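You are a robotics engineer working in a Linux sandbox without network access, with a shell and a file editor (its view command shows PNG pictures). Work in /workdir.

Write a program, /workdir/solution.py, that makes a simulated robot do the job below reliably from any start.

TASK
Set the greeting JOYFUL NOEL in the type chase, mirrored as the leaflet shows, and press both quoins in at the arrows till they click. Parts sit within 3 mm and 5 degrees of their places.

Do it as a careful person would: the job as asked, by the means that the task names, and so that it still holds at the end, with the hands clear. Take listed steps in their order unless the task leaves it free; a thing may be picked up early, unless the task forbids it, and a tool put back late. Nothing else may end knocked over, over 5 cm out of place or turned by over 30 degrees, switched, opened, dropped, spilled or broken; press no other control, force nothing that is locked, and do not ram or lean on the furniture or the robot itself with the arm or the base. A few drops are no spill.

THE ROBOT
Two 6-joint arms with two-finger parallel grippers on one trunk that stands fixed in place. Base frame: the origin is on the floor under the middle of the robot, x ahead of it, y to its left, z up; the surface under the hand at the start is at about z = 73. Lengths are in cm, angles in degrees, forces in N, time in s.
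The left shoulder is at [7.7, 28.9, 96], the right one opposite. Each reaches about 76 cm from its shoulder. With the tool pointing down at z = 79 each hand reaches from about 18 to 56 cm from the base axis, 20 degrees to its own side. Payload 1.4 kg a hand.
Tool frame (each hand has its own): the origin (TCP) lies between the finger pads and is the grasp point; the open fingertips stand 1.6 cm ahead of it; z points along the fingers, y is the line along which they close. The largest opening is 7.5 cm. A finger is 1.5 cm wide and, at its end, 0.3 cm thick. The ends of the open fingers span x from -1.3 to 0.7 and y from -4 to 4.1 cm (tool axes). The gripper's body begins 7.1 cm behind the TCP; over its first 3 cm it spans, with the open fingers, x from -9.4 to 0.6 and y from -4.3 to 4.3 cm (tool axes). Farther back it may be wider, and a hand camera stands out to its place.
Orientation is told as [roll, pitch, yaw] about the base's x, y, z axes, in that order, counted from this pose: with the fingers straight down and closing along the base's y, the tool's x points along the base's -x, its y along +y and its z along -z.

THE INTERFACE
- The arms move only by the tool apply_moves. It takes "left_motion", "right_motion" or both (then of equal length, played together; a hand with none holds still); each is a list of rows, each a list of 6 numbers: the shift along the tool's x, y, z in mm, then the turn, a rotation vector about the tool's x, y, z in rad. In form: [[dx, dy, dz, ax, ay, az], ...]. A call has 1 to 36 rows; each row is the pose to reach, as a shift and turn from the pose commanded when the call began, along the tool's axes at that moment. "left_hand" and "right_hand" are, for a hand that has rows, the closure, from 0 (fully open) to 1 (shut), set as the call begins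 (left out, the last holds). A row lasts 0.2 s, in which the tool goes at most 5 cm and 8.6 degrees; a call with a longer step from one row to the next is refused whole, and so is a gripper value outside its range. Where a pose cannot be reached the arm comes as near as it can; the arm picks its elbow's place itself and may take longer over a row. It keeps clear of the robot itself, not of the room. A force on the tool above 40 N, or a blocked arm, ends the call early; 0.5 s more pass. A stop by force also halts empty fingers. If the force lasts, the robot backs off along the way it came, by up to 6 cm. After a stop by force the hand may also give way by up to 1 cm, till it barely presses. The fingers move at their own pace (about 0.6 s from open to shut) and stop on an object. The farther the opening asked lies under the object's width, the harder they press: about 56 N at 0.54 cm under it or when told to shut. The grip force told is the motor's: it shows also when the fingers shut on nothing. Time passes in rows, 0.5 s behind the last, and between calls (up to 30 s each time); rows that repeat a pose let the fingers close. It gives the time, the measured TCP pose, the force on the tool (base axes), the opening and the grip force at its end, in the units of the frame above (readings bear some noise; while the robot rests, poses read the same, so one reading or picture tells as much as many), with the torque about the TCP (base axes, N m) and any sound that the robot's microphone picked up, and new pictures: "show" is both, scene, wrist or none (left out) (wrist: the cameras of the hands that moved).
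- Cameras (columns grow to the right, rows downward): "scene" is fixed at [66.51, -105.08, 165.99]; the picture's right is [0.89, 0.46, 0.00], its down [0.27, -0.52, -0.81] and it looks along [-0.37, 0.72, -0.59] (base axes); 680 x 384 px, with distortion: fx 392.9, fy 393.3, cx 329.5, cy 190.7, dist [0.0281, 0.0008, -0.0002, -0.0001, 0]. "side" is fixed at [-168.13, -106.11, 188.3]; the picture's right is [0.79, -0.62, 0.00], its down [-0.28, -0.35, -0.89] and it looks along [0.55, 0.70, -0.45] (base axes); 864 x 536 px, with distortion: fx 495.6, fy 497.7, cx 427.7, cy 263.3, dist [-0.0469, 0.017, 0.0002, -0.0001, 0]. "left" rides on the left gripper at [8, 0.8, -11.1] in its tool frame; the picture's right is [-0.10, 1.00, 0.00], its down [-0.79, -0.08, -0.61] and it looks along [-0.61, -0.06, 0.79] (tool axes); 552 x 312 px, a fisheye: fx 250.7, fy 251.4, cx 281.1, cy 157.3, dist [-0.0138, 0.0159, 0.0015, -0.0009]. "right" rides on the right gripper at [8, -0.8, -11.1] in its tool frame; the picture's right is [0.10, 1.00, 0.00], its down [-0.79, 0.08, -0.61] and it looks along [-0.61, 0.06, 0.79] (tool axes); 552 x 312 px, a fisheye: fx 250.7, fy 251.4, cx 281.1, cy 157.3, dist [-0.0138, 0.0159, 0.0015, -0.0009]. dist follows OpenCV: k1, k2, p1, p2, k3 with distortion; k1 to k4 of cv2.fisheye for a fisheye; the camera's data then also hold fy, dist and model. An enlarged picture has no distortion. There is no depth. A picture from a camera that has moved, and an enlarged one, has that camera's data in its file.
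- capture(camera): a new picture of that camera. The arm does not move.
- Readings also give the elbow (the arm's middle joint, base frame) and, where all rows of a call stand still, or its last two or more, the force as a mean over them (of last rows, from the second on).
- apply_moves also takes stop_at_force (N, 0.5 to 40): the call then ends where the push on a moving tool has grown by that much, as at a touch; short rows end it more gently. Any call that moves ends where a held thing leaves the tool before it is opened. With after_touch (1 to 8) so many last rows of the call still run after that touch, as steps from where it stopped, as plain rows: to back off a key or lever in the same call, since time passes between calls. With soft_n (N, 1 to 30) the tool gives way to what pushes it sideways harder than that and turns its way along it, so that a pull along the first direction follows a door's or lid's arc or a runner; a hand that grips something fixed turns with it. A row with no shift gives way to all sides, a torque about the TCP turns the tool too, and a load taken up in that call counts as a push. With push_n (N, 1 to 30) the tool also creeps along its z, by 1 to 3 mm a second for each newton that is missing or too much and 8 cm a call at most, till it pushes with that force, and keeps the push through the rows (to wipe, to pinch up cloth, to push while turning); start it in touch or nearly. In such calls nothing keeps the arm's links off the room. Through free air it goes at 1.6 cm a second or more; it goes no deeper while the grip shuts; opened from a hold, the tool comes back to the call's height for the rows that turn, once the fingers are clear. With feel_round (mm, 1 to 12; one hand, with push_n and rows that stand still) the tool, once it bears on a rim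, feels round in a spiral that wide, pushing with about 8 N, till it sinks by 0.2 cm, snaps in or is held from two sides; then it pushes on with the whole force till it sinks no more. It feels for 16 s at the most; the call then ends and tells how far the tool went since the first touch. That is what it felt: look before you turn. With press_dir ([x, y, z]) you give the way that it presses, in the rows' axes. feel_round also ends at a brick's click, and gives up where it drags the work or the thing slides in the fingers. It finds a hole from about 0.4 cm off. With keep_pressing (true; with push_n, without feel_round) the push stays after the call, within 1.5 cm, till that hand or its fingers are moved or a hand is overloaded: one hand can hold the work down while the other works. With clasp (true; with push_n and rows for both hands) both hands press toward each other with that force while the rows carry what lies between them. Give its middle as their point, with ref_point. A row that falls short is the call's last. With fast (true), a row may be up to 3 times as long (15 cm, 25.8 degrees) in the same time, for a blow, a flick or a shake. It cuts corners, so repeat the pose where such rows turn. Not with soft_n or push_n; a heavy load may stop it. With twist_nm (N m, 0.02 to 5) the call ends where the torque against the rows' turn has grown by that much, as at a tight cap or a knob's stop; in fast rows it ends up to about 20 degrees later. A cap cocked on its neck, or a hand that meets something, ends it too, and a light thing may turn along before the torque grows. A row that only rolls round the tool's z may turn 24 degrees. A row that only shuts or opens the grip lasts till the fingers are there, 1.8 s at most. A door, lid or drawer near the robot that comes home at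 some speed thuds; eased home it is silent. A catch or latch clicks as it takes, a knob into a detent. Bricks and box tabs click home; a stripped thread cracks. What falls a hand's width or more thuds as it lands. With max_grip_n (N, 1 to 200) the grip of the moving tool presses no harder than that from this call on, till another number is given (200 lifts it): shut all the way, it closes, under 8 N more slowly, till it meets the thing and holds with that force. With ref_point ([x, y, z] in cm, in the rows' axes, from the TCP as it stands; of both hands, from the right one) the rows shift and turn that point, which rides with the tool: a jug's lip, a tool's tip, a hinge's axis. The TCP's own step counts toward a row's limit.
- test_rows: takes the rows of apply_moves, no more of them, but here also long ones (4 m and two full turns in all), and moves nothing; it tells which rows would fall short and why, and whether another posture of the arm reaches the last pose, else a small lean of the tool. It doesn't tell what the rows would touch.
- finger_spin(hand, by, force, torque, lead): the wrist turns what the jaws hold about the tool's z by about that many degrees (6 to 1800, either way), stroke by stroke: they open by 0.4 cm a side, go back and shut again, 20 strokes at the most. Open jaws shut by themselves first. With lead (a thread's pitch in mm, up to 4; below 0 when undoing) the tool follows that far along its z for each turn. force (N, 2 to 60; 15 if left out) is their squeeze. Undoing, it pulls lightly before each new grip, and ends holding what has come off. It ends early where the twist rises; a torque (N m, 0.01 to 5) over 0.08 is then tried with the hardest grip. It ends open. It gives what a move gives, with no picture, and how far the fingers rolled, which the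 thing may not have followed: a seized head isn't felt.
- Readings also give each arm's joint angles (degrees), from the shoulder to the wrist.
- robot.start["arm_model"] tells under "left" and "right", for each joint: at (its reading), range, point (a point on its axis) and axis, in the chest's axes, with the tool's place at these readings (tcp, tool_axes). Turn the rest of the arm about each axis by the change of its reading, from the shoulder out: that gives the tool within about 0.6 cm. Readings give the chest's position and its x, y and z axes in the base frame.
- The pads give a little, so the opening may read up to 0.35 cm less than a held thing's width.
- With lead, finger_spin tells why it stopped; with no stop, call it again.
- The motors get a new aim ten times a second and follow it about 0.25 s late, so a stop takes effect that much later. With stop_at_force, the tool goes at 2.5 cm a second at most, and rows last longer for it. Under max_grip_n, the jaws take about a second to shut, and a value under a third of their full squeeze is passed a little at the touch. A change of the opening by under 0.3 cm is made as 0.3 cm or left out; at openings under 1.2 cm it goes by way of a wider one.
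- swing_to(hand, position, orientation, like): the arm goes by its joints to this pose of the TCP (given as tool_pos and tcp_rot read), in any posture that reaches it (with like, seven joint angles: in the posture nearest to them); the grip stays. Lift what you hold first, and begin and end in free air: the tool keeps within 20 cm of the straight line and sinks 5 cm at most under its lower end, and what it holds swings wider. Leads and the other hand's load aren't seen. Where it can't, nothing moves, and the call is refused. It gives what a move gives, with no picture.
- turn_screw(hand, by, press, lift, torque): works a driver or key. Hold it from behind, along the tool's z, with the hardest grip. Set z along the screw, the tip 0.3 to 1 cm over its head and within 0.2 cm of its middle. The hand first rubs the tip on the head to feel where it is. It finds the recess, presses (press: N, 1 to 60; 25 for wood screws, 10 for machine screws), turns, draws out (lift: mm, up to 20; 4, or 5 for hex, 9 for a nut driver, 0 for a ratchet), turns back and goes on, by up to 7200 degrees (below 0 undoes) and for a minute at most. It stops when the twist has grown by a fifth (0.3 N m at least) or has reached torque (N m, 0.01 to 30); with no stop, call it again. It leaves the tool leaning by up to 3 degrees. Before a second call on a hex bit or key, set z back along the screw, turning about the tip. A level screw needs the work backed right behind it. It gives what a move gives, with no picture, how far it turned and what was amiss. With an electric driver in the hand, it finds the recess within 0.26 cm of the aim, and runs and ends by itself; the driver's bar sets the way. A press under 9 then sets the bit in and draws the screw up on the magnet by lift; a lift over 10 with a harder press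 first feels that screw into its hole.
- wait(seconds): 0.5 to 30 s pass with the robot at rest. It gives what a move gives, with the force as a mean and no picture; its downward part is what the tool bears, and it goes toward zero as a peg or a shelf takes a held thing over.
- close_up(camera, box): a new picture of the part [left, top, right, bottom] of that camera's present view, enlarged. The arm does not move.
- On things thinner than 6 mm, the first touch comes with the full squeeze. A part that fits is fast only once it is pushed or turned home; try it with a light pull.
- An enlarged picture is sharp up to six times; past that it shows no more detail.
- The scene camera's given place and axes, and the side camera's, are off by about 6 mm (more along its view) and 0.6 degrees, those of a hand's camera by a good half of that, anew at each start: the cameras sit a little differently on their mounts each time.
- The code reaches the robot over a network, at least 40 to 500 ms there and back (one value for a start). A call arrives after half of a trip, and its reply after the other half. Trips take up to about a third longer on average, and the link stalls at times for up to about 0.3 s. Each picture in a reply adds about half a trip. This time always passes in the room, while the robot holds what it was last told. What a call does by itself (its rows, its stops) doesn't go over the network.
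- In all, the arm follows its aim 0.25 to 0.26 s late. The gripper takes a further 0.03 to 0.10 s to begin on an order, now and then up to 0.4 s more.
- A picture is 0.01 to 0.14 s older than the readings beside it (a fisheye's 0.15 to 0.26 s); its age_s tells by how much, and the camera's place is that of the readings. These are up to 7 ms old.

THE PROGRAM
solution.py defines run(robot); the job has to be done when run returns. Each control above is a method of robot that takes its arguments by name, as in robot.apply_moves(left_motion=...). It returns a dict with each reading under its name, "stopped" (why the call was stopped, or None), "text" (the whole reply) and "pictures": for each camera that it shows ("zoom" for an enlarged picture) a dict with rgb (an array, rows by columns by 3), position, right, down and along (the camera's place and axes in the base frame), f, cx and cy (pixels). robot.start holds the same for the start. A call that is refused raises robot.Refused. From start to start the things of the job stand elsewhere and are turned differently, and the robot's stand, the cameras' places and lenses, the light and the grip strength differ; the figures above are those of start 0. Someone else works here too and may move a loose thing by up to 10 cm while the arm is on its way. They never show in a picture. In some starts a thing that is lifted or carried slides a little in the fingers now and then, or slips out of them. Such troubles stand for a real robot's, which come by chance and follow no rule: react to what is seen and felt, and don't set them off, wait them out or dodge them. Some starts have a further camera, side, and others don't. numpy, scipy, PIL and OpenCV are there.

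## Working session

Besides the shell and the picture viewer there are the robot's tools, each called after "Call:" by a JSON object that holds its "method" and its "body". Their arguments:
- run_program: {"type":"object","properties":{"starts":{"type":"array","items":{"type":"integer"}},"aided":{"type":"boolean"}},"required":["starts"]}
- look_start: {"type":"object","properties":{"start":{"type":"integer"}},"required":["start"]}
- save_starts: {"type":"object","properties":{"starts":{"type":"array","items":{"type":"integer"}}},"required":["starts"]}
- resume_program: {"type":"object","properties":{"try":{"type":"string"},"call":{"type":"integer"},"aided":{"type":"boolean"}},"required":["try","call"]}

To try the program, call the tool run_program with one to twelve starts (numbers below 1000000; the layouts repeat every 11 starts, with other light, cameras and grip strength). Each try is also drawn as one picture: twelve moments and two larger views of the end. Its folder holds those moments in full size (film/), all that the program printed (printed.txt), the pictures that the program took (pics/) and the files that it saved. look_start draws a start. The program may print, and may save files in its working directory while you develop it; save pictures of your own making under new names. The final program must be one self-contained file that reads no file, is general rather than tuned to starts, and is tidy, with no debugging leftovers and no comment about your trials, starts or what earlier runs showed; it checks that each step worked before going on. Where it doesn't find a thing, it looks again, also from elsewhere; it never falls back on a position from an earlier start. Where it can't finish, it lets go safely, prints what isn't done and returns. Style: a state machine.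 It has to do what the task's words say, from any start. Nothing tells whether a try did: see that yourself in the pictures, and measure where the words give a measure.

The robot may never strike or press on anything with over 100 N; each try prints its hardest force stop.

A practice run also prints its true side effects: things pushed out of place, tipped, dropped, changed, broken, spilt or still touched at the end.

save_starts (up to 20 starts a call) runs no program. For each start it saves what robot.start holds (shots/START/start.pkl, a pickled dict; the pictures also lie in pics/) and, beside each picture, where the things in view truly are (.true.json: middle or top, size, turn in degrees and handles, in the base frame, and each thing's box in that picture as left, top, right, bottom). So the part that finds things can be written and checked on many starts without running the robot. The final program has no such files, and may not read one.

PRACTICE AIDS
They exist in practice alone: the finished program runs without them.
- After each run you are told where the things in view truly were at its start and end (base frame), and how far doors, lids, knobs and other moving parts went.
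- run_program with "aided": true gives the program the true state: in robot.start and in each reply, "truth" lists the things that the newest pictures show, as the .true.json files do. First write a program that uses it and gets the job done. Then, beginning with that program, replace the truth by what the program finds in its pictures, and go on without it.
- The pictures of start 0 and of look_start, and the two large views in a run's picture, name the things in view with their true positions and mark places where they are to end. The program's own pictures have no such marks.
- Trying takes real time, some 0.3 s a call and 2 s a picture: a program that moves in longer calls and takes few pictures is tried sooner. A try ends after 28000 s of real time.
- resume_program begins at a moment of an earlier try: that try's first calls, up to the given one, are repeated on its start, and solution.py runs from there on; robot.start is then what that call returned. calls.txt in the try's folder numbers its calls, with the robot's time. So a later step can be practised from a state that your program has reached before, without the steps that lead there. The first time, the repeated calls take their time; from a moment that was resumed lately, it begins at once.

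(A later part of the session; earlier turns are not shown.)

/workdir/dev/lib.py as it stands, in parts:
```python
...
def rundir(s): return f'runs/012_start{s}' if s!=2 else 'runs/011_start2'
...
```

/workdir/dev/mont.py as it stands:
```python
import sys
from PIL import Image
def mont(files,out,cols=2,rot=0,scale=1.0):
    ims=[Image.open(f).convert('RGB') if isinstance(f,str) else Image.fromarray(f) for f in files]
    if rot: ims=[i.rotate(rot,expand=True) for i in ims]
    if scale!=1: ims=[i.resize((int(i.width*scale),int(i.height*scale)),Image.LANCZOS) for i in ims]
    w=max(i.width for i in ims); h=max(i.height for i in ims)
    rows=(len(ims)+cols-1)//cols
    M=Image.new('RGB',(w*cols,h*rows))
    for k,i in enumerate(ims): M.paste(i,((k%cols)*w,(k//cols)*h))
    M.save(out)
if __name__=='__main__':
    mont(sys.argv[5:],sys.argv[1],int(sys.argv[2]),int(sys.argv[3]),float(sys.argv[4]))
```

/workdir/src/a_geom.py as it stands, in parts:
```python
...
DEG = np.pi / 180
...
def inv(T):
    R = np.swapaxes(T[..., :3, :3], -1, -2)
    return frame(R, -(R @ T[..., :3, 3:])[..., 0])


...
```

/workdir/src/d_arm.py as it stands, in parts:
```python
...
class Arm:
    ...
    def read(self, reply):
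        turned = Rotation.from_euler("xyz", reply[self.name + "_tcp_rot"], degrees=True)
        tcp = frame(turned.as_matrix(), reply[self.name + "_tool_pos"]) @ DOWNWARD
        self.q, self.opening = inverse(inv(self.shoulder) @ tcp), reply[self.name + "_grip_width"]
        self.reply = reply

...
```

```bash
cd /workdir; cat src/d_arm.py src/e_bench.py
```

```text
# ---------------------------------------------------------------------------------------- arms

WIDE_BOX = [141, 0, 421, 240]
FISHEYE_SIZE = np.array([552, 312])
Sight = namedtuple("Sight", "q tcp information")


class ArmModel:
    """Where an arm truly is for its read joint angles, learnt from its camera's views of the
    chase: the place of its base, small errors in each link, its sag and its encoders' gains."""

    LINK_DOUBT = np.array([[0.2] * 3 + [4 * DEG if k == axis else 0.5 * DEG for k in (X, Y, Z)]
                           for axis in AXES])
    DOUBT = np.r_[30, 30, 1.5, 0.5 * DEG, 0.5 * DEG, 20 * DEG, LINK_DOUBT.ravel(), [2 * DEG] * 4, [0.01] * 6]

    def __init__(self, base):
        self.base, self.errors, self.sights = base, np.zeros(len(self.DOUBT)), []

    def pose(self, q, errors=None):
        errors = self.errors if errors is None else errors
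        links = from_step(errors[..., :42].reshape(-1, 6)).reshape(errors.shape[:-1] + (7, 4, 4))
        slopes = np.cumsum(q[..., 1:4], -1) - (0, FOREARM_BEND, 0)
        loads = np.cumsum((np.sin(slopes) * (0.8, 0.47, 0.08))[..., ::-1], -1)[..., ::-1]
        q = q + errors[..., 46:] * (q - (JOINT_LOW + JOINT_HIGH) / 2)
        q[..., 1:4] += errors[..., 42:45] * loads
        q[..., 4] += errors[..., 45] * 0.06 * np.sin(q[..., 4])
        T = self.base @ links[..., 0, :, :]
        for k, axis in enumerate(AXES):
            T = T @ turn(axis, q[..., k]) @ (links[..., k + 1, :, :] @ LINKS[k])
        return T

    def root(self):
        return self.base @ from_step(self.errors[:6])

    def joints(self, T, rounds=4):
        """The read joint angles at which the TCP truly has the pose(s)."""
        nominal = inv(self.root()) @ T
        for _ in range(rounds):
            q = inverse(nominal)
            nominal = forward(q) @ inv(self.pose(q)) @ T
        return inverse(nominal)

    def learn(self, q, tcp, information):
        """Takes in a TCP pose that was measured against the chase."""
        spread = 30 * np.linalg.inv(information + 1e-3 * np.eye(6)) + np.diag([0.02] * 3 + [1e-3] * 3) ** 2
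        self.sights.append(Sight(q, tcp, np.linalg.inv(spread)))
        qs, tcps, weights = map(np.array, zip(*self.sights))
        nudges = np.r_[np.zeros((1, len(self.DOUBT))), 1e-5 * np.eye(len(self.DOUBT))]
        for tolerance in (1e6, 1e3, 100, 30, 30):
            seen = self.pose(qs[:, None], self.errors + nudges) @ inv(tcps)[:, None]
            steps = to_step(seen.reshape(-1, 4, 4)).reshape(len(qs), -1, 6)
            misses, J = steps[:, 0], (steps[:, 1:] - steps[:, :1]) / 1e-5
            misfit = np.einsum("ni,nij,nj->n", misses, weights, misses)
            trust = 1 / (1 + misfit / tolerance) ** 2 if len(qs) > 3 else np.ones(len(qs))
            pulls = J @ weights * trust[:, None, None]
            self.errors = self.errors - np.linalg.solve(
                np.einsum("nai,nbi->ab", pulls, J) + stiffness_of(self.DOUBT),
                np.einsum("nai,ni->a", pulls, misses) + self.errors / self.DOUBT ** 2)


class Interrupted(Exception):
    """The robot ended a motion early."""


def camera_pose(picture):
    axes = np.array([picture[key] for key in ("right", "down", "along")]).T
    return frame(Rotation.from_matrix(axes).as_matrix(), picture["position"])


class Arm:
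    """One arm with its gripper and camera. Its joints trail their aim by friction, so q is what
    they read and aim is what they were told."""

    def __init__(self, robot, name, work):
        self.robot, self.name, self.side = robot, name, 1 if name == "left" else -1
        self.shoulder = shift(robot.start["chest position"]) @ shift(6, 30 * self.side, 0)
        self.model = ArmModel(inv(work) @ self.shoulder)
        self.read(robot.start)
        self.aim = self.q
        self.lens = robot.start["pictures"][name]
        self.read_mount = inv(self.shoulder @ forward(self.q)) @ camera_pose(self.lens)
        self.mount = self.read_mount

    @property
    def tcp(self):
        return self.model.pose(self.q)

    def read(self, reply):
        turned = Rotation.from_euler("xyz", reply[self.name + "_tcp_rot"], degrees=True)
        tcp = frame(turned.as_matrix(), reply[self.name + "_tool_pos"]) @ DOWNWARD
        self.q, self.opening = inverse(inv(self.shoulder) @ tcp), reply[self.name + "_grip_width"]
        self.reply = reply

    def anchor(self, rise=0.0):
        """Gives the arm an absolute aim at, or just above, where it is."""
        aim = inverse(shift(0, 0, rise) @ forward(self.q))
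        tcp = self.shoulder @ forward(aim) @ inv(DOWNWARD)
        angles = Rotation.from_matrix(tcp[:3, :3]).as_euler("xyz", degrees=True)
        try:
            self.read(self.robot.swing_to(hand=self.name, position=tcp[:3, 3].tolist(),
                                          orientation=angles.tolist()))
            self.aim = aim
        except self.robot.Refused:
            self.aim = self.q

    def send(self, aims, opening=None, **options):
        """Plays the joint aims as rows, one each 0.2 s."""
        if opening is not None:
            options[self.name + "_hand"] = float(np.clip(1 - opening / MAX_OPENING, 0, 1))
        for first in range(0, len(aims), 36):
            part = np.array(aims[first:first + 36])
            rows = to_step(inv(forward(self.aim)) @ forward(part)) * (10, 10, 10, 1, 1, 1)
            self.read(self.robot.apply_moves(**{self.name + "_motion": rows.tolist()}, **options))
            self.aim = part[-1]
            if self.reply["stopped"] or "out of reach" in self.reply["text"]:
                reason = self.reply["stopped"] or "out of reach"
                self.anchor()
                raise Interrupted(reason)

    def aims_along(self, waypoints, pace):
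        """Aims that take the joints through the waypoints, leading each by its friction."""
        aims, q, aim = [], self.q, self.aim
        for goal in waypoints:
            lead = np.where(np.abs(goal - q) > 0.04 * DEG, np.sign(goal - q) * JOINT_FRICTION,
                            np.clip(aim - q, -JOINT_FRICTION, JOINT_FRICTION))
            line = forward(np.linspace(aim, goal + lead, 9))
            length, angle = distance(line[:-1], line[1:])
            count = int(8 * max(length.max() / pace, angle.max() / (7.5 * DEG))) + 1
            aims += list(np.linspace(aim, goal + lead, count + 1)[1:])
            q, aim = goal, goal + lead
        return aims

    def move(self, waypoints, pace=4.0, opening=None, pause=1):
        aims = self.aims_along(waypoints, pace)
        self.send(aims + aims[-1:] * pause, opening)

    def line(self, *poses):
        """Waypoints on straight lines from the TCP through the poses."""
        start, points = self.tcp, []
        for goal in poses:
            step = to_step(inv(start) @ goal)
            count = int(np.linalg.norm(step[:3]) / 1.5) + 1
            points += [start @ from_step(step * k / count) for k in range(1, count + 1)]
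            start = goal
        qs = self.model.joints(np.array(points))
        if joint_room(qs).min() < -3 * DEG:
            raise Interrupted("out of reach")
        return list(qs)

    def settle(self, goal, tolerance):
        """Moves on towards the pose till the fingertips are that near it."""
        for _ in range(4):
            length, angle = distance(self.tcp, goal)
            if length < tolerance and angle < tolerance / 10:
                return True
            self.move(self.line(goal), pace=1.5)
        return distance(self.tcp, goal)[0] < 2 * tolerance

    def grip(self, opening):
        self.send([self.aim] * (2 + int(abs(opening - self.opening) / 2)), opening)

    def pushing(self, q, force):
        """The aim at which the TCP, held at q, pushes with that force (work frame, N)."""
        wrench = np.r_[np.asarray(force, float) @ self.model.pose(q)[:3, :3] / 100, 0, 0, 0]
        torque = wrench @ tool_jacobian(q)
        return q + torque / JOINT_SPRING + JOINT_FRICTION * np.clip(torque / JOINT_SPRING / JOINT_FRICTION, -1, 1)

    def box_around(self, point, half):
        """The part of the camera's view, that many pixels to each side of a point in the TCP's frame."""
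        seen = carry(inv(self.mount), point)
        angle = np.arctan2(np.hypot(*seen[:2]), seen[Z])
        middle = unit(seen[:2]) * angle * self.lens["f"] + (self.lens["cx"], self.lens["cy"])
        middle = np.clip(middle, half, FISHEYE_SIZE - half)
        return [int(v) for v in np.r_[middle - half, middle + half]]

    def picture(self, box):
        """An enlarged picture that was taken with the arm at rest."""
        for _ in range(3):
            picture, before = self.robot.close_up(camera=self.name, box=box)["pictures"]["zoom"], self.q
            self.q = inverse(inv(self.shoulder) @ camera_pose(picture) @ inv(self.read_mount))
            if distance(forward(before), forward(self.q))[0] < 0.08:
                break
        return picture

    def look(self, box=WIDE_BOX):
        picture = self.picture(box)
        return View(picture, self.tcp @ self.mount, moved(inv(self.mount), hand_bodies(self.opening)))

    def learn(self, view, chase):
        """Improves the arm's model by a fit of the chase in the newest view, and the view by it."""
        self.model.learn(self.q, inv(chase.pose) @ view.eye @ inv(self.mount), chase.information)
        view.eye = self.tcp @ self.mount

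# ----------------------------------------------------------------------------------- the bench

FIXTURES = [Body(solid, np.eye(4)) for solid in [TABLE, SLAB, CHASE_BED] + CHASE.solids + CLEATS]
FIXTURES.append(Body(LEAFLET, LEAFLET_POSE))
ROBOT_BASE = cuboid((-25, 7), (-75, 75), (-12, -3))


class Part:
    def __init__(self, shape, pose, certainty):
        self.shape, self.pose, self.certainty, self.slot = shape, pose, certainty, None


class Bench:
    """The parts that have been seen and are not in a hand."""

    def __init__(self):
        self.parts = []

    def bodies(self, without=None):
        return [Body(part.shape.hull, part.pose) for part in self.parts if part is not without]

    def obstacles(self, arm, without=None):
        return FIXTURES + [Body(ROBOT_BASE, arm.model.root())] + self.bodies(without)

    def note(self, view, fit):
        """Enters a fit unless a surer one has shown a part in its place."""
        size = view.focal / np.linalg.norm(fit.pose[:3, 3] - view.eye[:3, 3])
        part = Part(fit.shape, fit.pose, fit.score * fit.in_view * min(size / 20, 1.5) ** 0.5)
        rivals = [other for other in self.parts if any(
            gaps(a.pose[None, :3, 3], [Body(b.shape.hull, b.pose)])[0] < 0.4
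            for a, b in ((part, other), (other, part)))]
        if all(other.slot is None and other.certainty < part.certainty for other in rivals):
            self.parts = [other for other in self.parts if other not in rivals] + [part]


def gaps(points, bodies):
    """The distance from each point to the nearest body's box, below zero inside it."""
    least = np.full(points.shape[:-1], 20.0)
    if not least.size:
        return least
    flat = points.reshape(-1, 3)
    low, high = flat.min(0) - 6, flat.max(0) + 6
    for solid, pose in bodies:
        corners = carry(pose, solid.corners)
        if (corners.max(0) > low).all() and (corners.min(0) < high).all():
            beyond = np.abs((flat - carry(pose, solid.middle)) @ pose[:3, :3]) - solid.half
            gap = np.linalg.norm(np.maximum(beyond, 0), axis=1) + np.minimum(beyond.max(1), 0)
            least = np.minimum(least, gap.reshape(least.shape))
    return least


def hand_points(opening):
    """Points on the hand, in the TCP's frame, and the room that each needs round it."""
    points = list(HAND_BULK)
    for z in (1.6, 1.0, 0.3, -0.5, -1.5, -3.1, -4.6):
        front, thick = (np.interp(-z, -FINGER[:, 0], FINGER[:, k]) for k in (1, 2))
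        room = 0.1 + 0.05 * (TIP[Z] - z)
        for x in np.linspace(FINGER_BACK, front, 3 if z > 0 else 5):
            points += [((x, side * (opening / 2 + y), z), room) for side in (1, -1) for y in (0, thick)]
    return tuple(map(np.array, zip(*points)))


def shape_points(shape):
    return grid(*[np.linspace(-h, h, 2 + int(h)) for h in shape.half])


def clearance(tcps, opening, bodies, load=None):
    """The room left round the hand, and round the points that it carries, at each TCP pose."""
    points, room = hand_points(opening)
    if load is not None:
        points, room = np.r_[points, load], np.r_[room, np.zeros(len(load))]
    return (gaps(carry(tcps, points), bodies) - room).min(-1)


def raised(arm, q, height):
    """The joint angles with the hand that much higher, and nearer where its reach needs that."""
    tcp = forward(q)
    inward = -unit(tcp[:3, 3] * (1, 1, 0))
    qs = inverse(shift(UP * height + np.arange(0, 13, 2)[:, None] * inward) @ tcp)
    return np.clip(qs[np.argmax(joint_room(qs) > 0)], JOINT_LOW, JOINT_HIGH)


def route(arm, goal, bodies, opening, load=None):
    """Waypoints from where the arm is to the goal's joint angles that keep clear of the bodies."""
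    def room(waypoints):
        qs = np.concatenate([np.linspace(a, b, 2 + int(np.abs(b - a).max() / (2.5 * DEG)))
                             for a, b in zip([arm.q] + waypoints, waypoints)])
        return clearance(arm.model.pose(qs), opening, bodies, load).min()

    need = min(1.2, clearance(arm.model.pose(np.array([arm.q, goal])), opening, bodies, load).min() - 0.1)
    routes = [[goal]]
    for height in (2, 5, 9, 14):
        ends = [raised(arm, q, height) for q in (arm.q, goal)]
        middle = (ends[0] + ends[1]) / 2
        routes += [[raised(arm, (arm.q + goal) / 2, height), goal], ends + [goal],
                   [ends[0], raised(arm, middle, height), ends[1], goal]]
    return next((r for r in routes if room(r) > need), None) or max(routes, key=room)


def viewpoints(arm, target, bodies):
    """Joint angles from which the camera faces the target, each with its line of sight."""
    yaw, pitch, reach = grid(np.arange(0, 360, 15) * DEG, np.arange(-35, 56, 10) * DEG,
                             (18, 21, 24, 28, 32)).T
    attitude, ray = tool_attitude(yaw, pitch), np.array([-np.sin(15 * DEG), 0, np.cos(15 * DEG)])
    sights = carry(attitude, ray) * reach[:, None]
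    tcps = shift(target - sights - carry(attitude, arm.mount[:3, 3])) @ attitude
    qs = arm.model.joints(tcps)
    good = (joint_room(qs) > 0) & (unit(sights)[:, Z] < -0.4)
    good[good] = clearance(tcps[good], MAX_OPENING, bodies) > 1.5
    good &= carry(tcps, TIP)[:, Z] > 5
    return qs[good], sights[good]


def viewpoint(arm, target, bodies, bearing=None, slant=25 * DEG, reach=27):
    """The viewpoint nearest to a view of that bearing, slant and reach; None if there is none."""
    qs, sights = viewpoints(arm, target, bodies)
    if not len(qs):
        return None
    if bearing is None:
        off = np.arccos(-unit(sights)[:, Z]) - slant
    else:
        wanted = carry(turn(Z, bearing) @ turn(Y, -slant), -UP)
        off = np.arccos(np.clip(unit(sights) @ wanted, -1, 1))
    cost = (off / (15 * DEG)) ** 2 + ((np.linalg.norm(sights, axis=1) - reach) / 5) ** 2
    return qs[(cost + 0.4 * np.abs(qs - arm.q).max(1)).argmin()]
```

```bash
cd /workdir; cat src/f_plan.py src/g_job.py src/hooks.py src/build.py dev/lib.py dev/p1.py
```

```text
# ------------------------------------------------------------------------------------ planning

HOVER = 4.5
FINGER_GAP = 0.87        # left between a block and its neighbour for the finger that sets it
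RELEASE = 0.5            # how much wider than a part the fingers open in the chase
PITCH_STEP = 5 * DEG
RESTS = np.array([UPRIGHT, *ON_SIDES])
SPOTS = grid((-21.5, -26), np.arange(-28, 29, 8), (TABLE_TOP,))
Pick = namedtuple("Pick", "cost arm part grip hold opening")
Drop = namedtuple("Drop", "cost pose into_slot")


def penalty(room, ample, weight):
    """A cost that grows as the room falls under what is ample, and forbids where there is none."""
    return np.where(room < 0, np.inf, weight * np.maximum(1 - room / ample, 0))


def reach_cost(arm, tcps, slack=0.0):
    qs = arm.model.joints(np.stack([tcps, shift(0, 0, HOVER) @ tcps]), rounds=2)
    return penalty(joint_room(qs).min(0) + slack, 12 * DEG, 0.3)


def cheapest(costs, extra, batch=100):
    """The least cost and its index, where the extra cost is worked out only as far as needed."""
    order, best = np.argsort(costs, axis=None), (np.inf, None)
    for first in range(0, min(np.isfinite(costs).sum(), 60 * batch), batch):
        index = np.unravel_index(order[first:first + batch], costs.shape)
        if costs[index][0] >= best[0]:
            break
        total = costs[index] + extra(index)
        if total.min() < best[0]:
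            best = total.min(), tuple(i[total.argmin()] for i in index)
    return best


def grip_width(shape, grip):
    return 2 * shape.half[np.abs(grip[..., :3, Y]).argmax(-1)]


def tilt_costs(shape):
    """The steps of pitch by which a part may be let go askew, to fall flat, and their costs."""
    return {k: 0.25 * abs(k) for k in ((-1, 0, 1) if shape is QUOIN else (0,) if shape is RULE else range(-2, 3))}


class Grips:
    """The ways to hold a shape, indexed by closing direction, pitch and place of the fingertips,
    and the poses in which it can be set down on the table, indexed by face, spot and direction."""

    def __init__(self, shape, arms):
        yaws = np.array((90, 270) if shape is RULE else (0, 90, 180, 270)) * DEG
        attitudes = tool_attitude(yaws[:, None], np.arange(-np.pi, np.pi, PITCH_STEP))
        along, aside, depth = grid((0, -2.5, 2.5, -5, 5) if shape is RULE else (0,),
                                   (0,) if shape is RULE else (0.2, 0.7, -0.3),
                                   (0.6, 0.3, 0.0, -0.3, -0.6)).T
        self.poses = (shift(np.outer(along, (0, 1, 0))) @ attitudes[:, :, None]
                      @ shift(np.c_[aside, 0 * depth, depth] - TIP))
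        self.widths = grip_width(shape, attitudes[:, 0])
        self.costs = np.array([self.hold_cost(shape, p, w) for p, w in zip(self.poses, self.widths)])
        rests = shift(-np.outer(lowest_point(shape, RESTS), UP)) @ RESTS
        self.rests = (shift(SPOTS)[:, None] @ turn(Z, np.arange(0, 360, 15) * DEG) @ rests[:, None, None])
        self.rests = self.rests.reshape(len(rests), -1, 4, 4)
        self.ground = np.array([[self.ground_cost(rest @ p, w) for p, w in zip(self.poses, self.widths)]
                                for rest in rests])
        self.reach = np.array([self.reach_table(arm, attitudes @ shift(-TIP)) for arm in arms])

    @staticmethod
    def hold_cost(shape, poses, width):
        cell = 0.15
        pad = grid(np.arange(FINGER_BACK - cell / 2, -3, -cell), (width / 2 - 0.02,),
                   np.arange(TIP[Z] - cell / 2, -1, -cell))
        pad = carry(poses, pad[pad[:, X] > np.interp(-pad[:, Z], -FINGER[:, 0], FINGER[:, 1])])
        touching = (pad @ shape.solids[0].normals.T < shape.solids[0].offsets).all(-1)
        middle = (pad * touching[..., None]).sum(-2) / np.maximum(touching.sum(-1), 1)[..., None]
        lever = np.sqrt(np.maximum((middle ** 2).sum(-1) - width ** 2 / 4, 0))
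        bulk = gaps(carry(poses, np.array([p for p, _ in HAND_BULK])), [Body(shape.hull, np.eye(4))])
        return (penalty(touching.sum(-1) * cell ** 2 - 0.7, 1.6, 0.8) + 0.1 * lever
                + penalty(bulk.min(-1) - 0.7, 1, 0))

    @staticmethod
    def ground_cost(tcps, width):
        points, room = hand_points(width + 1.5)
        return penalty((carry(tcps, points)[..., Z] - room).min(-1) - 0.05, 0.4, 0.4)

    def reach_table(self, arm, attitudes):
        table = np.full(self.rests.shape[:2] + attitudes.shape[:2], np.inf)
        corners = np.array([(9.1, 0, -10.3), (-9.4, -4.5, -7.1), (-9.4, 4.5, -7.1), (-4.4, 0, -22)])
        for face, rests in enumerate(self.rests):
            usable = np.isfinite(self.ground[face]).any(-1)
            tcps = rests[:, None] @ attitudes[usable]
            room = gaps(carry(tcps, corners), [Body(SLAB, np.eye(4)), Body(ROBOT_BASE, arm.model.root())])
            table[face][:, usable] = reach_cost(arm, tcps) + penalty(room.min(-1) - 1, 2, 0.2)
        return table


class Planner:
    """Finds the cheapest chain of picks, with stops on the table between, that ends in a slot.
    A pick costs 1; tight joints, little room and weak holds cost extra."""

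    def __init__(self, arms, bench):
        self.arms, self.bench, self.tables = arms, bench, {}
        self.slot = self.grips = self.rest_values = self.hold_values = None

    def slot_poses(self):
        """The poses in which the part may be let go in the chase, and their costs."""
        shape, pose = self.slot.shape, self.slot.pose
        gap = FINGER_GAP if shape.name in LETTERS else 0.0
        heights = np.array((0.4, 0.7) if shape is QUOIN else (0.0, 0.25, 0.5))
        spins = turn(Z, np.array((0, np.pi) if shape.two_way else (0,)))
        poses = shift(np.outer(heights, UP) - (0, gap, 0))[:, None] @ pose @ spins
        return poses.reshape(-1, 4, 4), np.repeat(0.5 * (heights - heights[0]), len(spins))

    def slot_costs(self, arm, grips, slack=0.0):
        """For each grip the cost of setting the part in the chase in each of the slot's poses."""
        poses, costs = self.slot_poses()
        tcps = poses @ grips[:, None]
        steep = np.arccos(-tcps[..., Z, Z].clip(-1, 1))
        costs = costs + reach_cost(arm, tcps, 15 * DEG * slack) + np.maximum(steep - 30 * DEG, 0)
        widths = np.broadcast_to(grip_width(self.slot.shape, grips)[:, None], costs.shape)
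        for width in np.unique(widths):
            some = np.isfinite(costs) & (widths == width)
            room = clearance(tcps[some], width + RELEASE, self.bench.obstacles(arm))
            costs[some] += penalty(room + slack, 0.15 + slack, 0.2)
        return costs

    def aim(self, slot, part=None):
        """Works out what is still to pay from each hold, and from each pose on the table."""
        self.slot, solid = slot, slot.shape.solids[0]
        if solid not in self.tables:
            self.tables[solid] = Grips(slot.shape, self.arms)
        grips = self.grips = self.tables[solid]
        direct = np.full((len(self.arms),) + grips.costs.shape, np.inf)
        for costs, arm in zip(direct, self.arms):
            some = np.isfinite(grips.costs) & (grips.poses[..., Z, Z] < -0.4)
            costs[some] = self.slot_costs(arm, grips.poses[some]).min(-1)
        spine = np.outer(np.linspace(-1, 1, 5), (0, slot.shape.half[Y], 0))
        others = [Body(SLAB, shift(3, 0, 0))] + self.bench.bodies(part)
        crowded = penalty(gaps(carry(grips.rests, spine), others).min(-1) - 5.5, 5, 0.4)
        self.hold_values = direct
        for _ in range(3):
            picks = (grips.ground + grips.costs + self.hold_values[:, None]).min(-1)
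            self.rest_values = 1 + crowded + (grips.reach + picks[:, :, None]).min((0, 3, 4))
            drops = (grips.reach + self.rest_values[..., None, None]).min(2)
            drops = (drops[..., None] + grips.ground).min(1)
            self.hold_values = np.min([direct] + [np.roll(drops, k, 2) + cost
                                                  for k, cost in tilt_costs(slot.shape).items()], 0)

    def best_pick(self, part):
        """The best pick of a part. The fingers may meet it askew, and turn it square as they shut."""
        grips, best = self.grips, Pick(np.inf, None, part, None, None, None)
        rolls, yaws = grid((0, -10, 10, -20, 20), (0, -12, 12, -24, 24)).T * DEG
        pose = levelled(part.shape, part.pose)
        for arm, values in zip(self.arms, self.hold_values):
            some = np.isfinite(values + grips.costs) & ((pose @ grips.poses)[..., Z, Z] < -0.1)
            holds = grips.poses[some]
            tcps = (pose @ holds)[:, None]
            pivots = shift(carry(tcps, TIP))
            level = np.cross(tcps[..., :3, Y], UP)
            skews = Rotation.from_rotvec((unit(level) * rolls[:, None] + UP * yaws[:, None]).reshape(-1, 3))
            tcps = pivots @ frame(skews.as_matrix()).reshape(len(holds), -1, 4, 4) @ inv(pivots) @ tcps
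            costs = 1 + (values + grips.costs)[some][:, None] + 6 * np.abs(rolls) + 3 * np.abs(yaws)
            costs += reach_cost(arm, tcps)
            widths = grip_width(part.shape, holds)

            def room_costs(index):
                return self.opening_costs(arm, part, pose, tcps[index], widths[index[0]])

            cost, index = cheapest(costs, lambda index: room_costs(index)[0].min(0))
            if cost < best.cost:
                room, openings = room_costs(tuple(np.array(index)[:, None]))
                best = Pick(cost, arm, part, inv(pose) @ tcps[index], holds[index[0]],
                            openings[room.argmin(), 0])
        return best

    def opening_costs(self, arm, part, pose, tcps, widths):
        """For a few openings, the cost of the room round the fingers as they come down."""
        openings = np.minimum(widths + np.array([1.2, 2.2, 3.4])[:, None], MAX_OPENING)
        costs = np.zeros(openings.shape)
        way = shift(approach(tcps) * np.array([0, 1.5])[:, None, None]) @ tcps
        for opening in np.unique(openings):
            some, which = np.nonzero(openings == opening)
            around = clearance(way[:, which], opening, self.bench.obstacles(arm, part)).min(0)
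            astride = clearance(way[:, which], opening, [Body(part.shape.solids[0], pose)]).min(0)
            costs[some, which] = penalty(around, 0.45, 0.5) + penalty(astride - 0.2, 0.65, 0.3)
        return costs, openings

    def best_drop(self, arm, hold):
        """Where to put the part that the arm holds with this TCP pose in the part's frame."""
        shape, costs = self.slot.shape, self.slot_costs(arm, hold[None], slack=0.15)[0]
        if np.isfinite(costs.min()):
            return Drop(costs.min(), self.slot_poses()[0][costs.argmin()], True)
        steps, extra = zip(*tilt_costs(shape).items())
        tilts = frame(Rotation.from_rotvec(np.outer(steps, hold[:3, Y]) * PITCH_STEP).as_matrix())
        poses = self.grips.rests[:, :, None] @ tilts
        poses = shift((TABLE_TOP - lowest_point(shape, poses))[..., None] * UP) @ poses
        costs = self.rest_values[..., None] + extra + reach_cost(arm, poses @ hold, 2 * DEG)
        opening, bodies = grip_width(shape, hold) + 1.5, self.bench.obstacles(arm)
        cost, index = cheapest(costs, lambda index: penalty(
            clearance(poses[index] @ hold, opening, bodies) + 0.25, 0.65, 0.6))
        return Drop(cost, None if index is None else poses[index], False)


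def approach(tcps):
    """The way, square to the closing direction and as upright as may be, by which a hand leaves."""
    closing = tcps[..., :3, Y]
    return unit(UP - closing * closing[..., Z:])


def levelled(shape, pose):
    """A measured pose, set on the ground; a nearly level one is made level."""
    if lean_of(pose) < (2 if shape is RULE else 5) * DEG:
        axis = pose[:3, np.abs(pose[Z, :3]).argmax()]
        pose = frame(Rotation.from_rotvec(np.cross(axis * np.sign(axis[Z]), UP)).as_matrix()
                     @ pose[:3, :3], pose[:3, 3])
    points = carry(pose, shape_points(shape))
    sunk = (ground_height(points) - points[:, Z]).max()
    return shift(0, 0, sunk if abs(sunk) < 0.6 and lean_of(pose) < DEG else 0) @ pose

# ------------------------------------------------------------------------------------- the job

FIRST_GUESS = shift(55, 0, 74)
PARKED = np.array([55, 15, 85, 65, 0, 0]) * DEG


class Job:
    def __init__(self, robot):
        self.robot, self.bench = robot, Bench()
        self.arms = [Arm(robot, name, FIRST_GUESS) for name in ("left", "right")]
        self.active = None

    def travel(self, arm, goal, opening=None, load=None):
        if self.active is not arm and self.active is not None:
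            self.park(self.active)
        self.active = arm
        width = max(arm.opening, opening or 0)
        arm.move(route(arm, goal, self.bench.obstacles(arm), width, load), opening=opening, pause=2)

    def park(self, arm):
        self.travel(arm, PARKED * (arm.side, 1, 1, 1, 1, 1))
        self.active = None

    def find_fingers(self, arm):
        for swing in (25, 0, 45, -20):
            self.travel(arm, np.array([swing * arm.side, 12, 122, 62, 0, 0]) * DEG, MAX_OPENING)
            view = View(arm.picture(arm.box_around(TIP, 88)), arm.read_mount, [])
            mount = locate_camera(view, arm.opening)
            if mount is not None:
                arm.mount = mount
                return True
        return False

    def find_chase(self, arm):
        for x, y in ((0, 0), (0, 12), (0, -12), (-12, 0), (-12, 20), (-12, -20), (8, 20), (8, -20)):
            goal = viewpoint(arm, np.array([x, y, 0]), self.bench.obstacles(arm), reach=34)
            if goal is not None:
                self.travel(arm, goal)
                view = arm.look()
                chase = search_chase(view)
                if chase:
                    arm.learn(view, chase)
                    return True
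        return False

    def observe(self, arm, goal):
        """Goes to a viewpoint, and takes in the chase and the parts that show from there."""
        self.travel(arm, goal, MAX_OPENING)
        view, bodies = arm.look(), self.bench.bodies()
        fits = [fit_chase(view, np.eye(4), bodies)]
        if fits[0].score < 0.7 and fits[0].in_view > 0.4:
            fits.append(catch_chase(view, np.eye(4), bodies, 4 * DEG))
        chase = max(fits, key=lambda fit: fit.score)
        if chase.score > 0.55 and chase.in_view > 0.35:
            arm.learn(view, chase)
        return view

    def calibrate(self, arm):
        views = []
        for _ in range(9):
            qs, sights = viewpoints(arm, np.zeros(3), self.bench.obstacles(arm))
            qs = qs[(np.linalg.norm(sights, axis=1) > 20) & (unit(sights)[:, Z] < -0.6)]
            known = np.array([sight.q for sight in arm.model.sights] + [q for q, _ in views])
            novelty = np.linalg.norm((qs[:, None] - known) * (1, 1, 1, 1, 1, 0.5), axis=2).min(1)
            view = self.observe(arm, qs[np.abs(novelty - 0.5 * len(arm.model.sights)).argmin()])
            views.append((arm.q, view))
            if len(arm.model.sights) >= 6:
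                break
        for q, view in views:
            view.eye = arm.model.pose(q) @ arm.mount
            self.take_stock(view)
        return len(arm.model.sights) >= 4

    def take_stock(self, view):
        for fit in find_parts(view):
            self.bench.note(view, fit)

    def survey(self, arm):
        for x, y, bearing in ((-13, 6, 0), (-12, 26, 10), (-8, 33, -80), (6, 28, -20), (10, 14, -30), (-12, 18, -70)):
            goal = viewpoint(arm, np.array([x, y * arm.side, 0]), self.bench.obstacles(arm),
                             bearing * arm.side * DEG, 32 * DEG)
            if goal is not None:
                self.take_stock(self.observe(arm, goal))


def run(robot):
    job = Job(robot)
    for arm in job.arms:
        arm.anchor(1.0)
        job.park(arm)
    for arm in job.arms:
        if job.find_fingers(arm) and job.find_chase(arm) and job.calibrate(arm):
            job.survey(arm)
    job.park(job.active)
    report(job)


# ---- development hooks
import pickle, time
np.set_printoptions(linewidth=200, suppress=True, precision=2)
LOG = []
def trace(*a):
    with open('trace.txt', 'a') as f: print(*a, file=f)
def _wrap(cls, name, after):
    f = getattr(cls, name)
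    def g(self, *a, **k):
        r = f(self, *a, **k); after(self, r, *a, **k); return r
    setattr(cls, name, g)
def _pic(arm, pic, box):
    LOG.append(dict(kind='pic', arm=arm.name, q=arm.q.copy(), pic=pic, opening=arm.opening, eye=arm.tcp @ arm.mount, mount=arm.mount, t=arm.reply['time']))
_wrap(Arm, 'picture', _pic)
def _send(arm, r, aims, opening=None, **k):
    LOG.append(dict(kind='move', arm=arm.name, q=arm.q.copy(), aims=np.array(aims), t=arm.reply['time']))
_wrap(Arm, 'send', _send)
def _anchor(arm, r, *a): trace('anchor', arm.name, (arm.aim - arm.q) / DEG, arm.reply['text'][:0])
_wrap(Arm, 'anchor', _anchor)
_learn = Arm.learn
def learn(arm, view, chase):
    before = to_step(chase.pose); eye = inv(chase.pose) @ view.eye; _learn(arm, view, chase)
    trace('learn', arm.name, len(arm.model.sights), 'score %.2f view %.2f' % (chase.score, chase.in_view), before * [10, 10, 10, 57, 57, 57], '->', to_step(view.eye @ inv(eye)) * [10, 10, 10, 57, 57, 57])
Arm.learn = learn
def _fingers(job, r, arm): trace('mount', arm.name, r, to_step(inv(arm.read_mount) @ arm.mount) * [10, 10, 10, 57, 57, 57])
_wrap(Job, 'find_fingers', _fingers)
def describe(shape, pose):
    return '%s(%.1f,%.1f,%.2f|%.0f t%.0f)' % (shape.name, *pose[:3, 3], np.arctan2(-pose[0, 1], pose[1, 1]) / DEG, np.arccos(np.clip(pose[2, 2], -1, 1)) / DEG)
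def report(job):
    for p in job.bench.parts: trace(describe(p.shape, p.pose), round(p.certainty, 2))
    pickle.dump(dict(log=LOG, arms={a.name: dict(base=a.model.base, errors=a.model.errors, mount=a.mount, read_mount=a.read_mount, sights=[tuple(s) for s in a.model.sights]) for a in job.arms},
                     parts=[(p.shape.name, p.pose, p.certainty) for p in job.bench.parts]), open('log.pkl', 'wb'))
import glob,sys
files=sorted(glob.glob('/workdir/src/[a-z]_*.py'))+(['/workdir/src/hooks.py'] if 'dev' in sys.argv else [])+[a for a in sys.argv[1:] if a.endswith('.py')]
src=''.join(open(f).read() for f in files); compile(src,'solution.py','exec'); open('/workdir/solution.py','w').write(src); print(len(src.splitlines()),'lines')
exec(open('/workdir/dev/load.py').read())
import time

def cam(p): return frame(Rotation.from_matrix(np.array([p['right'],p['down'],p['along']]).T).as_matrix(),p['position'])
def draw(v,fits,k=1.8):
    im=np.clip(v.colour*k,0,255).astype(np.uint8)
    for f in fits:
        for u in edge_marks(v,f.shape,f.pose,(),3).pixels: im[int(round(u[1])),int(round(u[0]))]=(0,255,0)
        u=v.pixels(f.pose[:3,3]); cv2.putText(im,'%s %.2f'%(f.shape.name,f.score),(int(u[0]),int(u[1])),0,.5,(255,255,0),1)
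    return im
YC={0:-7,1:-2,2:-2,3:3,4:-2,5:-7,6:3,7:8,8:8,9:-2,10:-7}
def views(run):
    D=pickle.load(open(run+'/log.pkl','rb')); M={}
    for n,a in D['arms'].items():
        m=ArmModel(a['base']); m.errors=a['errors']; M[n]=(m,a['mount'])
    return [View(e['pic'],M[e['arm']][0].pose(e['q'])@M[e['arm']][1],moved(inv(M[e['arm']][1]),hand_bodies(e['opening']))) for e in D['log'] if e['kind']=='pic' and e['pic']['f']<500],M,D
def rundir(s): return f'runs/012_start{s}' if s!=2 else 'runs/011_start2'
def truths(s,yc=None): return [(short(t['name']).upper(),np.array(t['centre'])-[54.7,YC[s%11] if yc is None else yc,73.9],t['yaw'],t['tilt']) for t in truth(s) if 'chase' not in t['name']]
def judge(shape,pose,T):
    c=carry(pose,shape.hull.middle); t=min(T,key=lambda t:np.linalg.norm(t[1]-c)); e=c-t[1]
    tilt=np.degrees(np.arccos(np.clip(pose[2,2],-1,1))); yaw=np.degrees(np.arctan2(pose[1,0],pose[0,0]))
    if shape is RULE: yaw-=90
    per=180 if shape.two_way else 360; dy=(yaw-t[2]+per/2)%per-per/2 if t[3]<45 else 0
    return t,e,dy,tilt-t[3],shape.name.upper()==t[0] and np.linalg.norm(e)<1.5 and abs(dy)<12 and abs(tilt-t[3])<15
exec(open('/workdir/dev/lib.py').read())
from multiprocessing import Pool
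S={'rule':RULE,'quoin':QUOIN,**LETTERS}
def world(s):
    V,M,D=views(rundir(s))
    class R: start=pickle.load(open(f'/workdir/shots/{s}/start.pkl','rb'))
    j=Job(R)
    for a in j.arms: a.model,a.mount=M[a.name]
    A=[d for d in pickle.load(open('dev/ev2.pkl','rb')) if d['s']==s and d['ok']]
    for t in truths(s):
        L=[d for d in A if np.allclose(d['t'][1],t[1])]
        if L: d=max(L,key=lambda d:d['score']*min(d['px'],25)); j.bench.parts.append(Part(S[d['n']],d['pose'],1))
        else: j.bench.parts.append(Part(S[t[0]],shift(t[1])@turn(Z,(t[2] if abs(t[2])<90 else t[2]-180)*DEG)@ON_SIDES[1]@shift(0,0,-.15),1))
    return j
def att(T):
    return '(%.0f,%.0f y%.0f p%.0f r%.0f)'%(*T[:2,3],np.degrees(np.arctan2(-T[0,1],T[1,1])),np.degrees(np.arctan2(-T[2,0],-T[2,2])),np.degrees(np.arcsin(T[2,1])))
def one(s):
    cv2.setNumThreads(1); j=world(s); P=Planner(j.arms,j.bench); out=[]; t0=time.time(); n=0
    for slot in FORME:
        msg=slot.shape.name+':'; P.aim(slot)
        for k in range(4):
            pk=min([P.best_pick(p) for p in j.bench.parts if p.shape is slot.shape and p.slot is None],key=lambda p:p.cost)
            if not np.isfinite(pk.cost): msg+=' NOPICK'; part=pk.part; break
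            part=pk.part; j.bench.parts.remove(part); d=P.best_drop(pk.arm,pk.hold); n+=1
            msg+=' %s%.1f %s%s'%(pk.arm.name[0],pk.cost,att(part.pose@pk.grip),'SKEW' if distance(pk.grip,pk.hold)[1]>.01 else '')
            j.bench.parts.append(part)
            if d.pose is None: msg+=' NODROP'; break
            msg+='>'+att(d.pose@pk.hold)
            if d.into_slot: msg+=' IN h%.2f tip%.2f'%(d.pose[2,3]-slot.pose[2,3],carry(pk.hold,TIP)[2]); break
            ax=d.pose[:3,np.abs(d.pose[2,:3]).argmax()]; part.pose=frame(Rotation.from_rotvec(np.cross(ax*np.sign(ax[2]),UP)*1.004).as_matrix()@d.pose[:3,:3],d.pose[:3,3])
        part.pose=slot.pose; part.slot=slot; out.append(msg)
    return s,n,time.time()-t0,out
if __name__=='__main__':
  for s,n,t,out in Pool(2).map(one,[int(a) for a in sys.argv[2:]] or range(11)):
    print('start',s,n,'picks %.0fs'%t)
    for m in out:
        if sys.argv[1]=='all' or any(k in m for k in sys.argv[1].split(',')): print('  ',m)
```

```bash
cd /workdir; time python dev/p1.py all > dev/p1.out 2>&1; grep -c . dev/p1.out; grep -E "start|NOPICK|NODROP|SKEW" dev/p1.out
```

```text
27
real	2m47.876s
user	5m24.603s
sys	0m0.916s
```

View /workdir/start0/pics/000_scene.png

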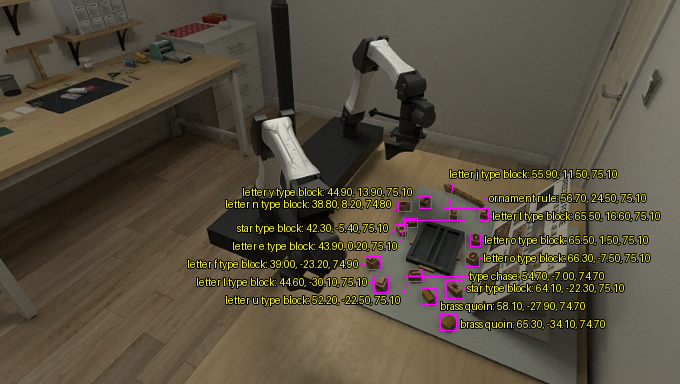

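```bash
cd /workdir; cat dev/p1.out; cat dev/load.py
```

```text
multiprocessing.pool.RemoteTraceback: 
"""
Traceback (most recent call last):
  File "/workdir/dev/p1.py", line 22, in one
    pk=min([P.best_pick(p) for p in j.bench.parts if p.shape is slot.shape and p.slot is None],key=lambda p:p.cost)
            ~~~~~~~~~~~^^^
  File "/workdir/src/f_plan.py", line 160, in best_pick
    tcps = pivots @ frame(skews.as_matrix()).reshape(len(holds), -1, 4, 4) @ inv(pivots) @ tcps
                    ~~~~~~~~~~~~~~~~~~~~~~~~~~~~~~~~^^^^^^^^^^^^^^^^^^^^^^
ValueError: cannot reshape array of size 0 into shape (0,newaxis,4,4)
"""

The above exception was the direct cause of the following exception:

Traceback (most recent call last):
  File "/workdir/dev/p1.py", line 34, in <module>
    for s,n,t,out in Pool(2).map(one,[int(a) for a in sys.argv[2:]] or range(11)):
                     ~~~~~~~~~~~^^^^^^^^^^^^^^^^^^^^^^^^^^^^^^^^^^^^^^^^^^^^^^^^^
ValueError: cannot reshape array of size 0 into shape (0,newaxis,4,4)
import glob,os,sys,pickle,json
os.environ['OMP_NUM_THREADS']='1'; os.environ['OPENBLAS_NUM_THREADS']='1'
sys.path.insert(0,'/workdir/dev')
from mont import mont
for _f in sorted(glob.glob('/workdir/src/[a-z]_*.py')): exec(compile(open(_f).read(),_f,'exec'),globals())
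np.set_printoptions(linewidth=200,suppress=True,precision=2)
def truth(s):
    T={}
    for f in glob.glob(f'/workdir/shots/{s%11}/pics/*.true.json'):
        t=json.load(open(f)); t=t if isinstance(t,list) else t['things']
        for x in t: T[(x['name'],tuple(x['centre']))]=x
    return list(T.values())
def short(n): return n.replace('letter ','').replace(' type block','').replace('ornament ','').replace('brass ','').replace('type ','')
def nominal_camera(side):
    along = unit(np.array([-0.608, -0.0607 * side, 0.7917])); right = np.array([-0.0995 * side, 0.995, 0.0]); right = unit(right - along * (along @ right))
    return frame(np.array([right, np.cross(along, right), along]).T, (8.0, 0.8 * side, -11.1))
```

```bash
cd /workdir; python - <<'E'
import re
s=open('src/f_plan.py').read()
s=s.replace(".reshape(len(holds), -1, 4, 4) @ inv(pivots)",".reshape(-1, len(rolls), 4, 4) @ inv(pivots)")
s=s.replace("""            holds = grips.poses[some]
""","""            if not some.any():
                continue
            holds = grips.poses[some]
""")
open('src/f_plan.py','w').write(s)
E
time python dev/p1.py all > dev/p1.out 2>&1; grep -c . dev/p1.out; grep -E "start|NOPICK|NODROP|SKEW" dev/p1.out
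```

```text
176
start 0 16 picks 31s
   F: r2.5 (-16,-16 y-37 p48 r11)SKEW>(3,1 y-0 p30 r0) IN h0.00 tip-0.11
   O: r2.7 (11,-2 y59 p50 r-1)SKEW>(2,-4 y-0 p50 r0) IN h0.00 tip0.04
   O: l3.6 (10,9 y-17 p45 r-0)SKEW>(-4,-0 y-90 p45 r0) IN h0.50 tip0.42
start 1 19 picks 32s
   quoin: r4.0 (11,-8 y19 p40 r0)>(-25,3 y135 p40 r0) r3.1 (-27,5 y123 p-35 r-0)SKEW>(4,-9 y90 p55 r0) IN h0.40 tip0.42
   quoin: r5.3 (11,-25 y-49 p45 r-0)SKEW>(-21,-5 y120 p45 r0) r2.2 (-22,-3 y120 p-35 r-0)>(-4,-9 y90 p55 r0) IN h0.40 tip0.42
start 2 22 picks 30s
   rule: l3.8 (10,13 y-66 p50 r0)SKEW>(0,2 y-90 p50 r0) IN h0.50 tip0.39
   quoin: r5.3 (9,-15 y68 p51 r0)SKEW>(-26,-13 y105 p50 r0) r2.2 (-26,-11 y105 p-35 r-0)>(-4,-9 y90 p55 r0) IN h0.40 tip0.42
start 3 19 picks 30s
   quoin: NOPICK
   rule: l2.7 (6,23 y-78 p30 r1)SKEW>(0,1 y-90 p30 r0) IN h0.50 tip0.26
start 4 18 picks 34s
   rule: l3.2 (6,22 y-78 p51 r2)SKEW>(0,-1 y-90 p50 r0) IN h0.50 tip0.39
start 5 20 picks 33s
start 6 23 picks 32s
   quoin: r4.0 (9,-29 y36 p30 r-1)>(-26,-4 y135 p30 r0) r2.9 (-27,-3 y123 p-35 r-0)SKEW>(4,-9 y90 p55 r0) IN h0.40 tip0.42
   L: l1.9 (-16,-15 y-164 p-15 r1)SKEW>(-4,4 y-0 p5 r0) IN h0.00 tip-0.36
   quoin: r4.6 (11,-21 y-30 p45 r-0)SKEW>(-26,-13 y105 p45 r0) r2.2 (-26,-11 y105 p-35 r-0)>(-4,-9 y90 p55 r0) IN h0.40 tip0.42
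start 7 20 picks 32s
   J: l2.0 (-9,33 y116 p10 r11)SKEW>(2,-6 y-0 p30 r0) IN h0.00 tip-0.35
   E: l1.9 (-8,20 y-105 p7 r-1)SKEW>(-4,1 y-0 p5 r0) IN h0.00 tip-0.32
   star: r2.2 (11,-33 y49 p52 r8)SKEW>(-4,-6 y-0 p35 r0) IN h0.00 tip-0.32
   quoin: r6.3 (7,-17 y135 p-26 r-10)SKEW>(-21,-28 y-45 p-25 r0) r2.2 (-22,-27 y135 p-35 r0)>(-4,-9 y90 p55 r0) IN h0.40 tip0.42
start 8 19 picks 37s
   F: r2.5 (13,-30 y57 p50 r0)SKEW>(2,1 y-0 p50 r0) IN h0.00 tip0.04
   quoin: r4.8 (7,-21 y-38 p45 r1)SKEW>(-4,-9 y-90 p-45 r0) IN h0.40 tip0.35
start 9 20 picks 31s
   L: l2.0 (-14,31 y89 p29 r0)SKEW>(3,7 y-0 p30 r0) IN h0.00 tip-0.37
   quoin: NOPICK
   rule: l3.5 (7,19 y44 p40 r-0)SKEW>(0,1 y-90 p40 r0) IN h0.50 tip0.23
start 10 20 picks 33s
   rule: l3.0 (6,24 y-78 p45 r1)SKEW>(0,2 y-90 p45 r0) IN h0.25 tip0.42
   quoin: r4.4 (7,-13 y-101 p-35 r-0)SKEW>(-22,-12 y90 p-35 r0) r2.1 (-22,-14 y90 p50 r0)>(-4,-9 y-90 p-40 r0) IN h0.40 tip0.36
real	3m15.970s
user	5m53.457s
sys	0m0.615s
```

```bash
cd /workdir; cat > dev/fr1.py <<'E'
exec(open('/workdir/dev/lib.py').read())
for s in (0,3,5,8):
    D=pickle.load(open(rundir(s)+'/log.pkl','rb'))['log']
    for arm in ('left','right'):
        R=[]
        for a,b in zip(D,D[1:]):
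            if a['kind']=='move' and b['kind']=='pic' and a['arm']==arm and len(a['aims'])>4:
                d=a['aims'][-3]-a['aims'][-4]
                R.append((np.sign(d),(a['aims'][-1]-b['q'])/DEG,(a['aims'][-1]-a['q'])/DEG,d/DEG,b['q']))
        sg,e,e0,d,q=map(np.array,zip(*R))
        out=[]
        for k in range(6):
            m=np.abs(d[:,k])>0.3
            A=np.c_[sg[m,k],np.ones(m.sum())]; c=np.linalg.lstsq(A,e[m,k],rcond=None)[0]
            out.append('%.2f%+.2f(%.2f)'%(*c,np.std(e[m,k]-A@c)))
        print(s,arm,len(R),' '.join(out),'late',np.abs(e-e0).mean(0))
E
python dev/fr1.py
```

```text
0 left 12 0.07-0.05(0.10) 0.36-0.08(0.27) 0.08+0.02(0.40) -0.02+0.04(0.30) 0.23-0.05(0.16) 0.25+0.03(0.09) late [0.08 0.1  0.23 0.15 0.07 0.07]
0 right 13 0.20-0.01(0.16) 0.44-0.06(0.26) 0.15+0.03(0.60) 0.12+0.02(0.39) 0.31+0.12(0.08) 0.25+0.01(0.24) late [0.05 0.14 0.23 0.13 0.04 0.05]
3 left 14 0.00-0.15(0.18) 0.61+0.08(0.62) 0.61-0.45(1.19) 0.45+0.27(0.81) 0.24-0.06(0.13) 0.23-0.10(0.27) late [0.08 0.24 0.47 0.31 0.12 0.09]
3 right 12 0.23+0.05(0.12) 0.33+0.18(0.24) 0.20-0.44(0.67) 0.26+0.23(0.34) 0.27-0.02(0.12) 0.14+0.03(0.20) late [0.07 0.11 0.24 0.14 0.05 0.08]
5 left 13 0.08-0.03(0.07) 0.34+0.17(0.22) 0.42-0.46(0.54) 0.21+0.27(0.39) 0.22+0.04(0.10) 0.25+0.01(0.17) late [0.06 0.19 0.4  0.16 0.04 0.06]
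5 right 13 0.08+0.02(0.12) 0.27-0.01(0.38) 0.23-0.15(0.91) 0.19+0.00(0.52) 0.24+0.02(0.13) 0.24+0.01(0.15) late [0.09 0.15 0.3  0.18 0.04 0.11]
8 left 13 0.08+0.04(0.11) 0.60+0.20(0.27) 0.37-0.53(0.70) 0.29+0.29(0.57) 0.21+0.02(0.11) 0.24-0.01(0.14) late [0.08 0.26 0.43 0.29 0.07 0.1 ]
8 right 14 0.16+0.00(0.09) 0.18-0.43(0.23) -0.10+0.49(0.35) 0.06-0.20(0.34) 0.32-0.01(0.16) 0.16+0.13(0.11) late [0.07 0.39 0.6  0.28 0.08 0.12]
```

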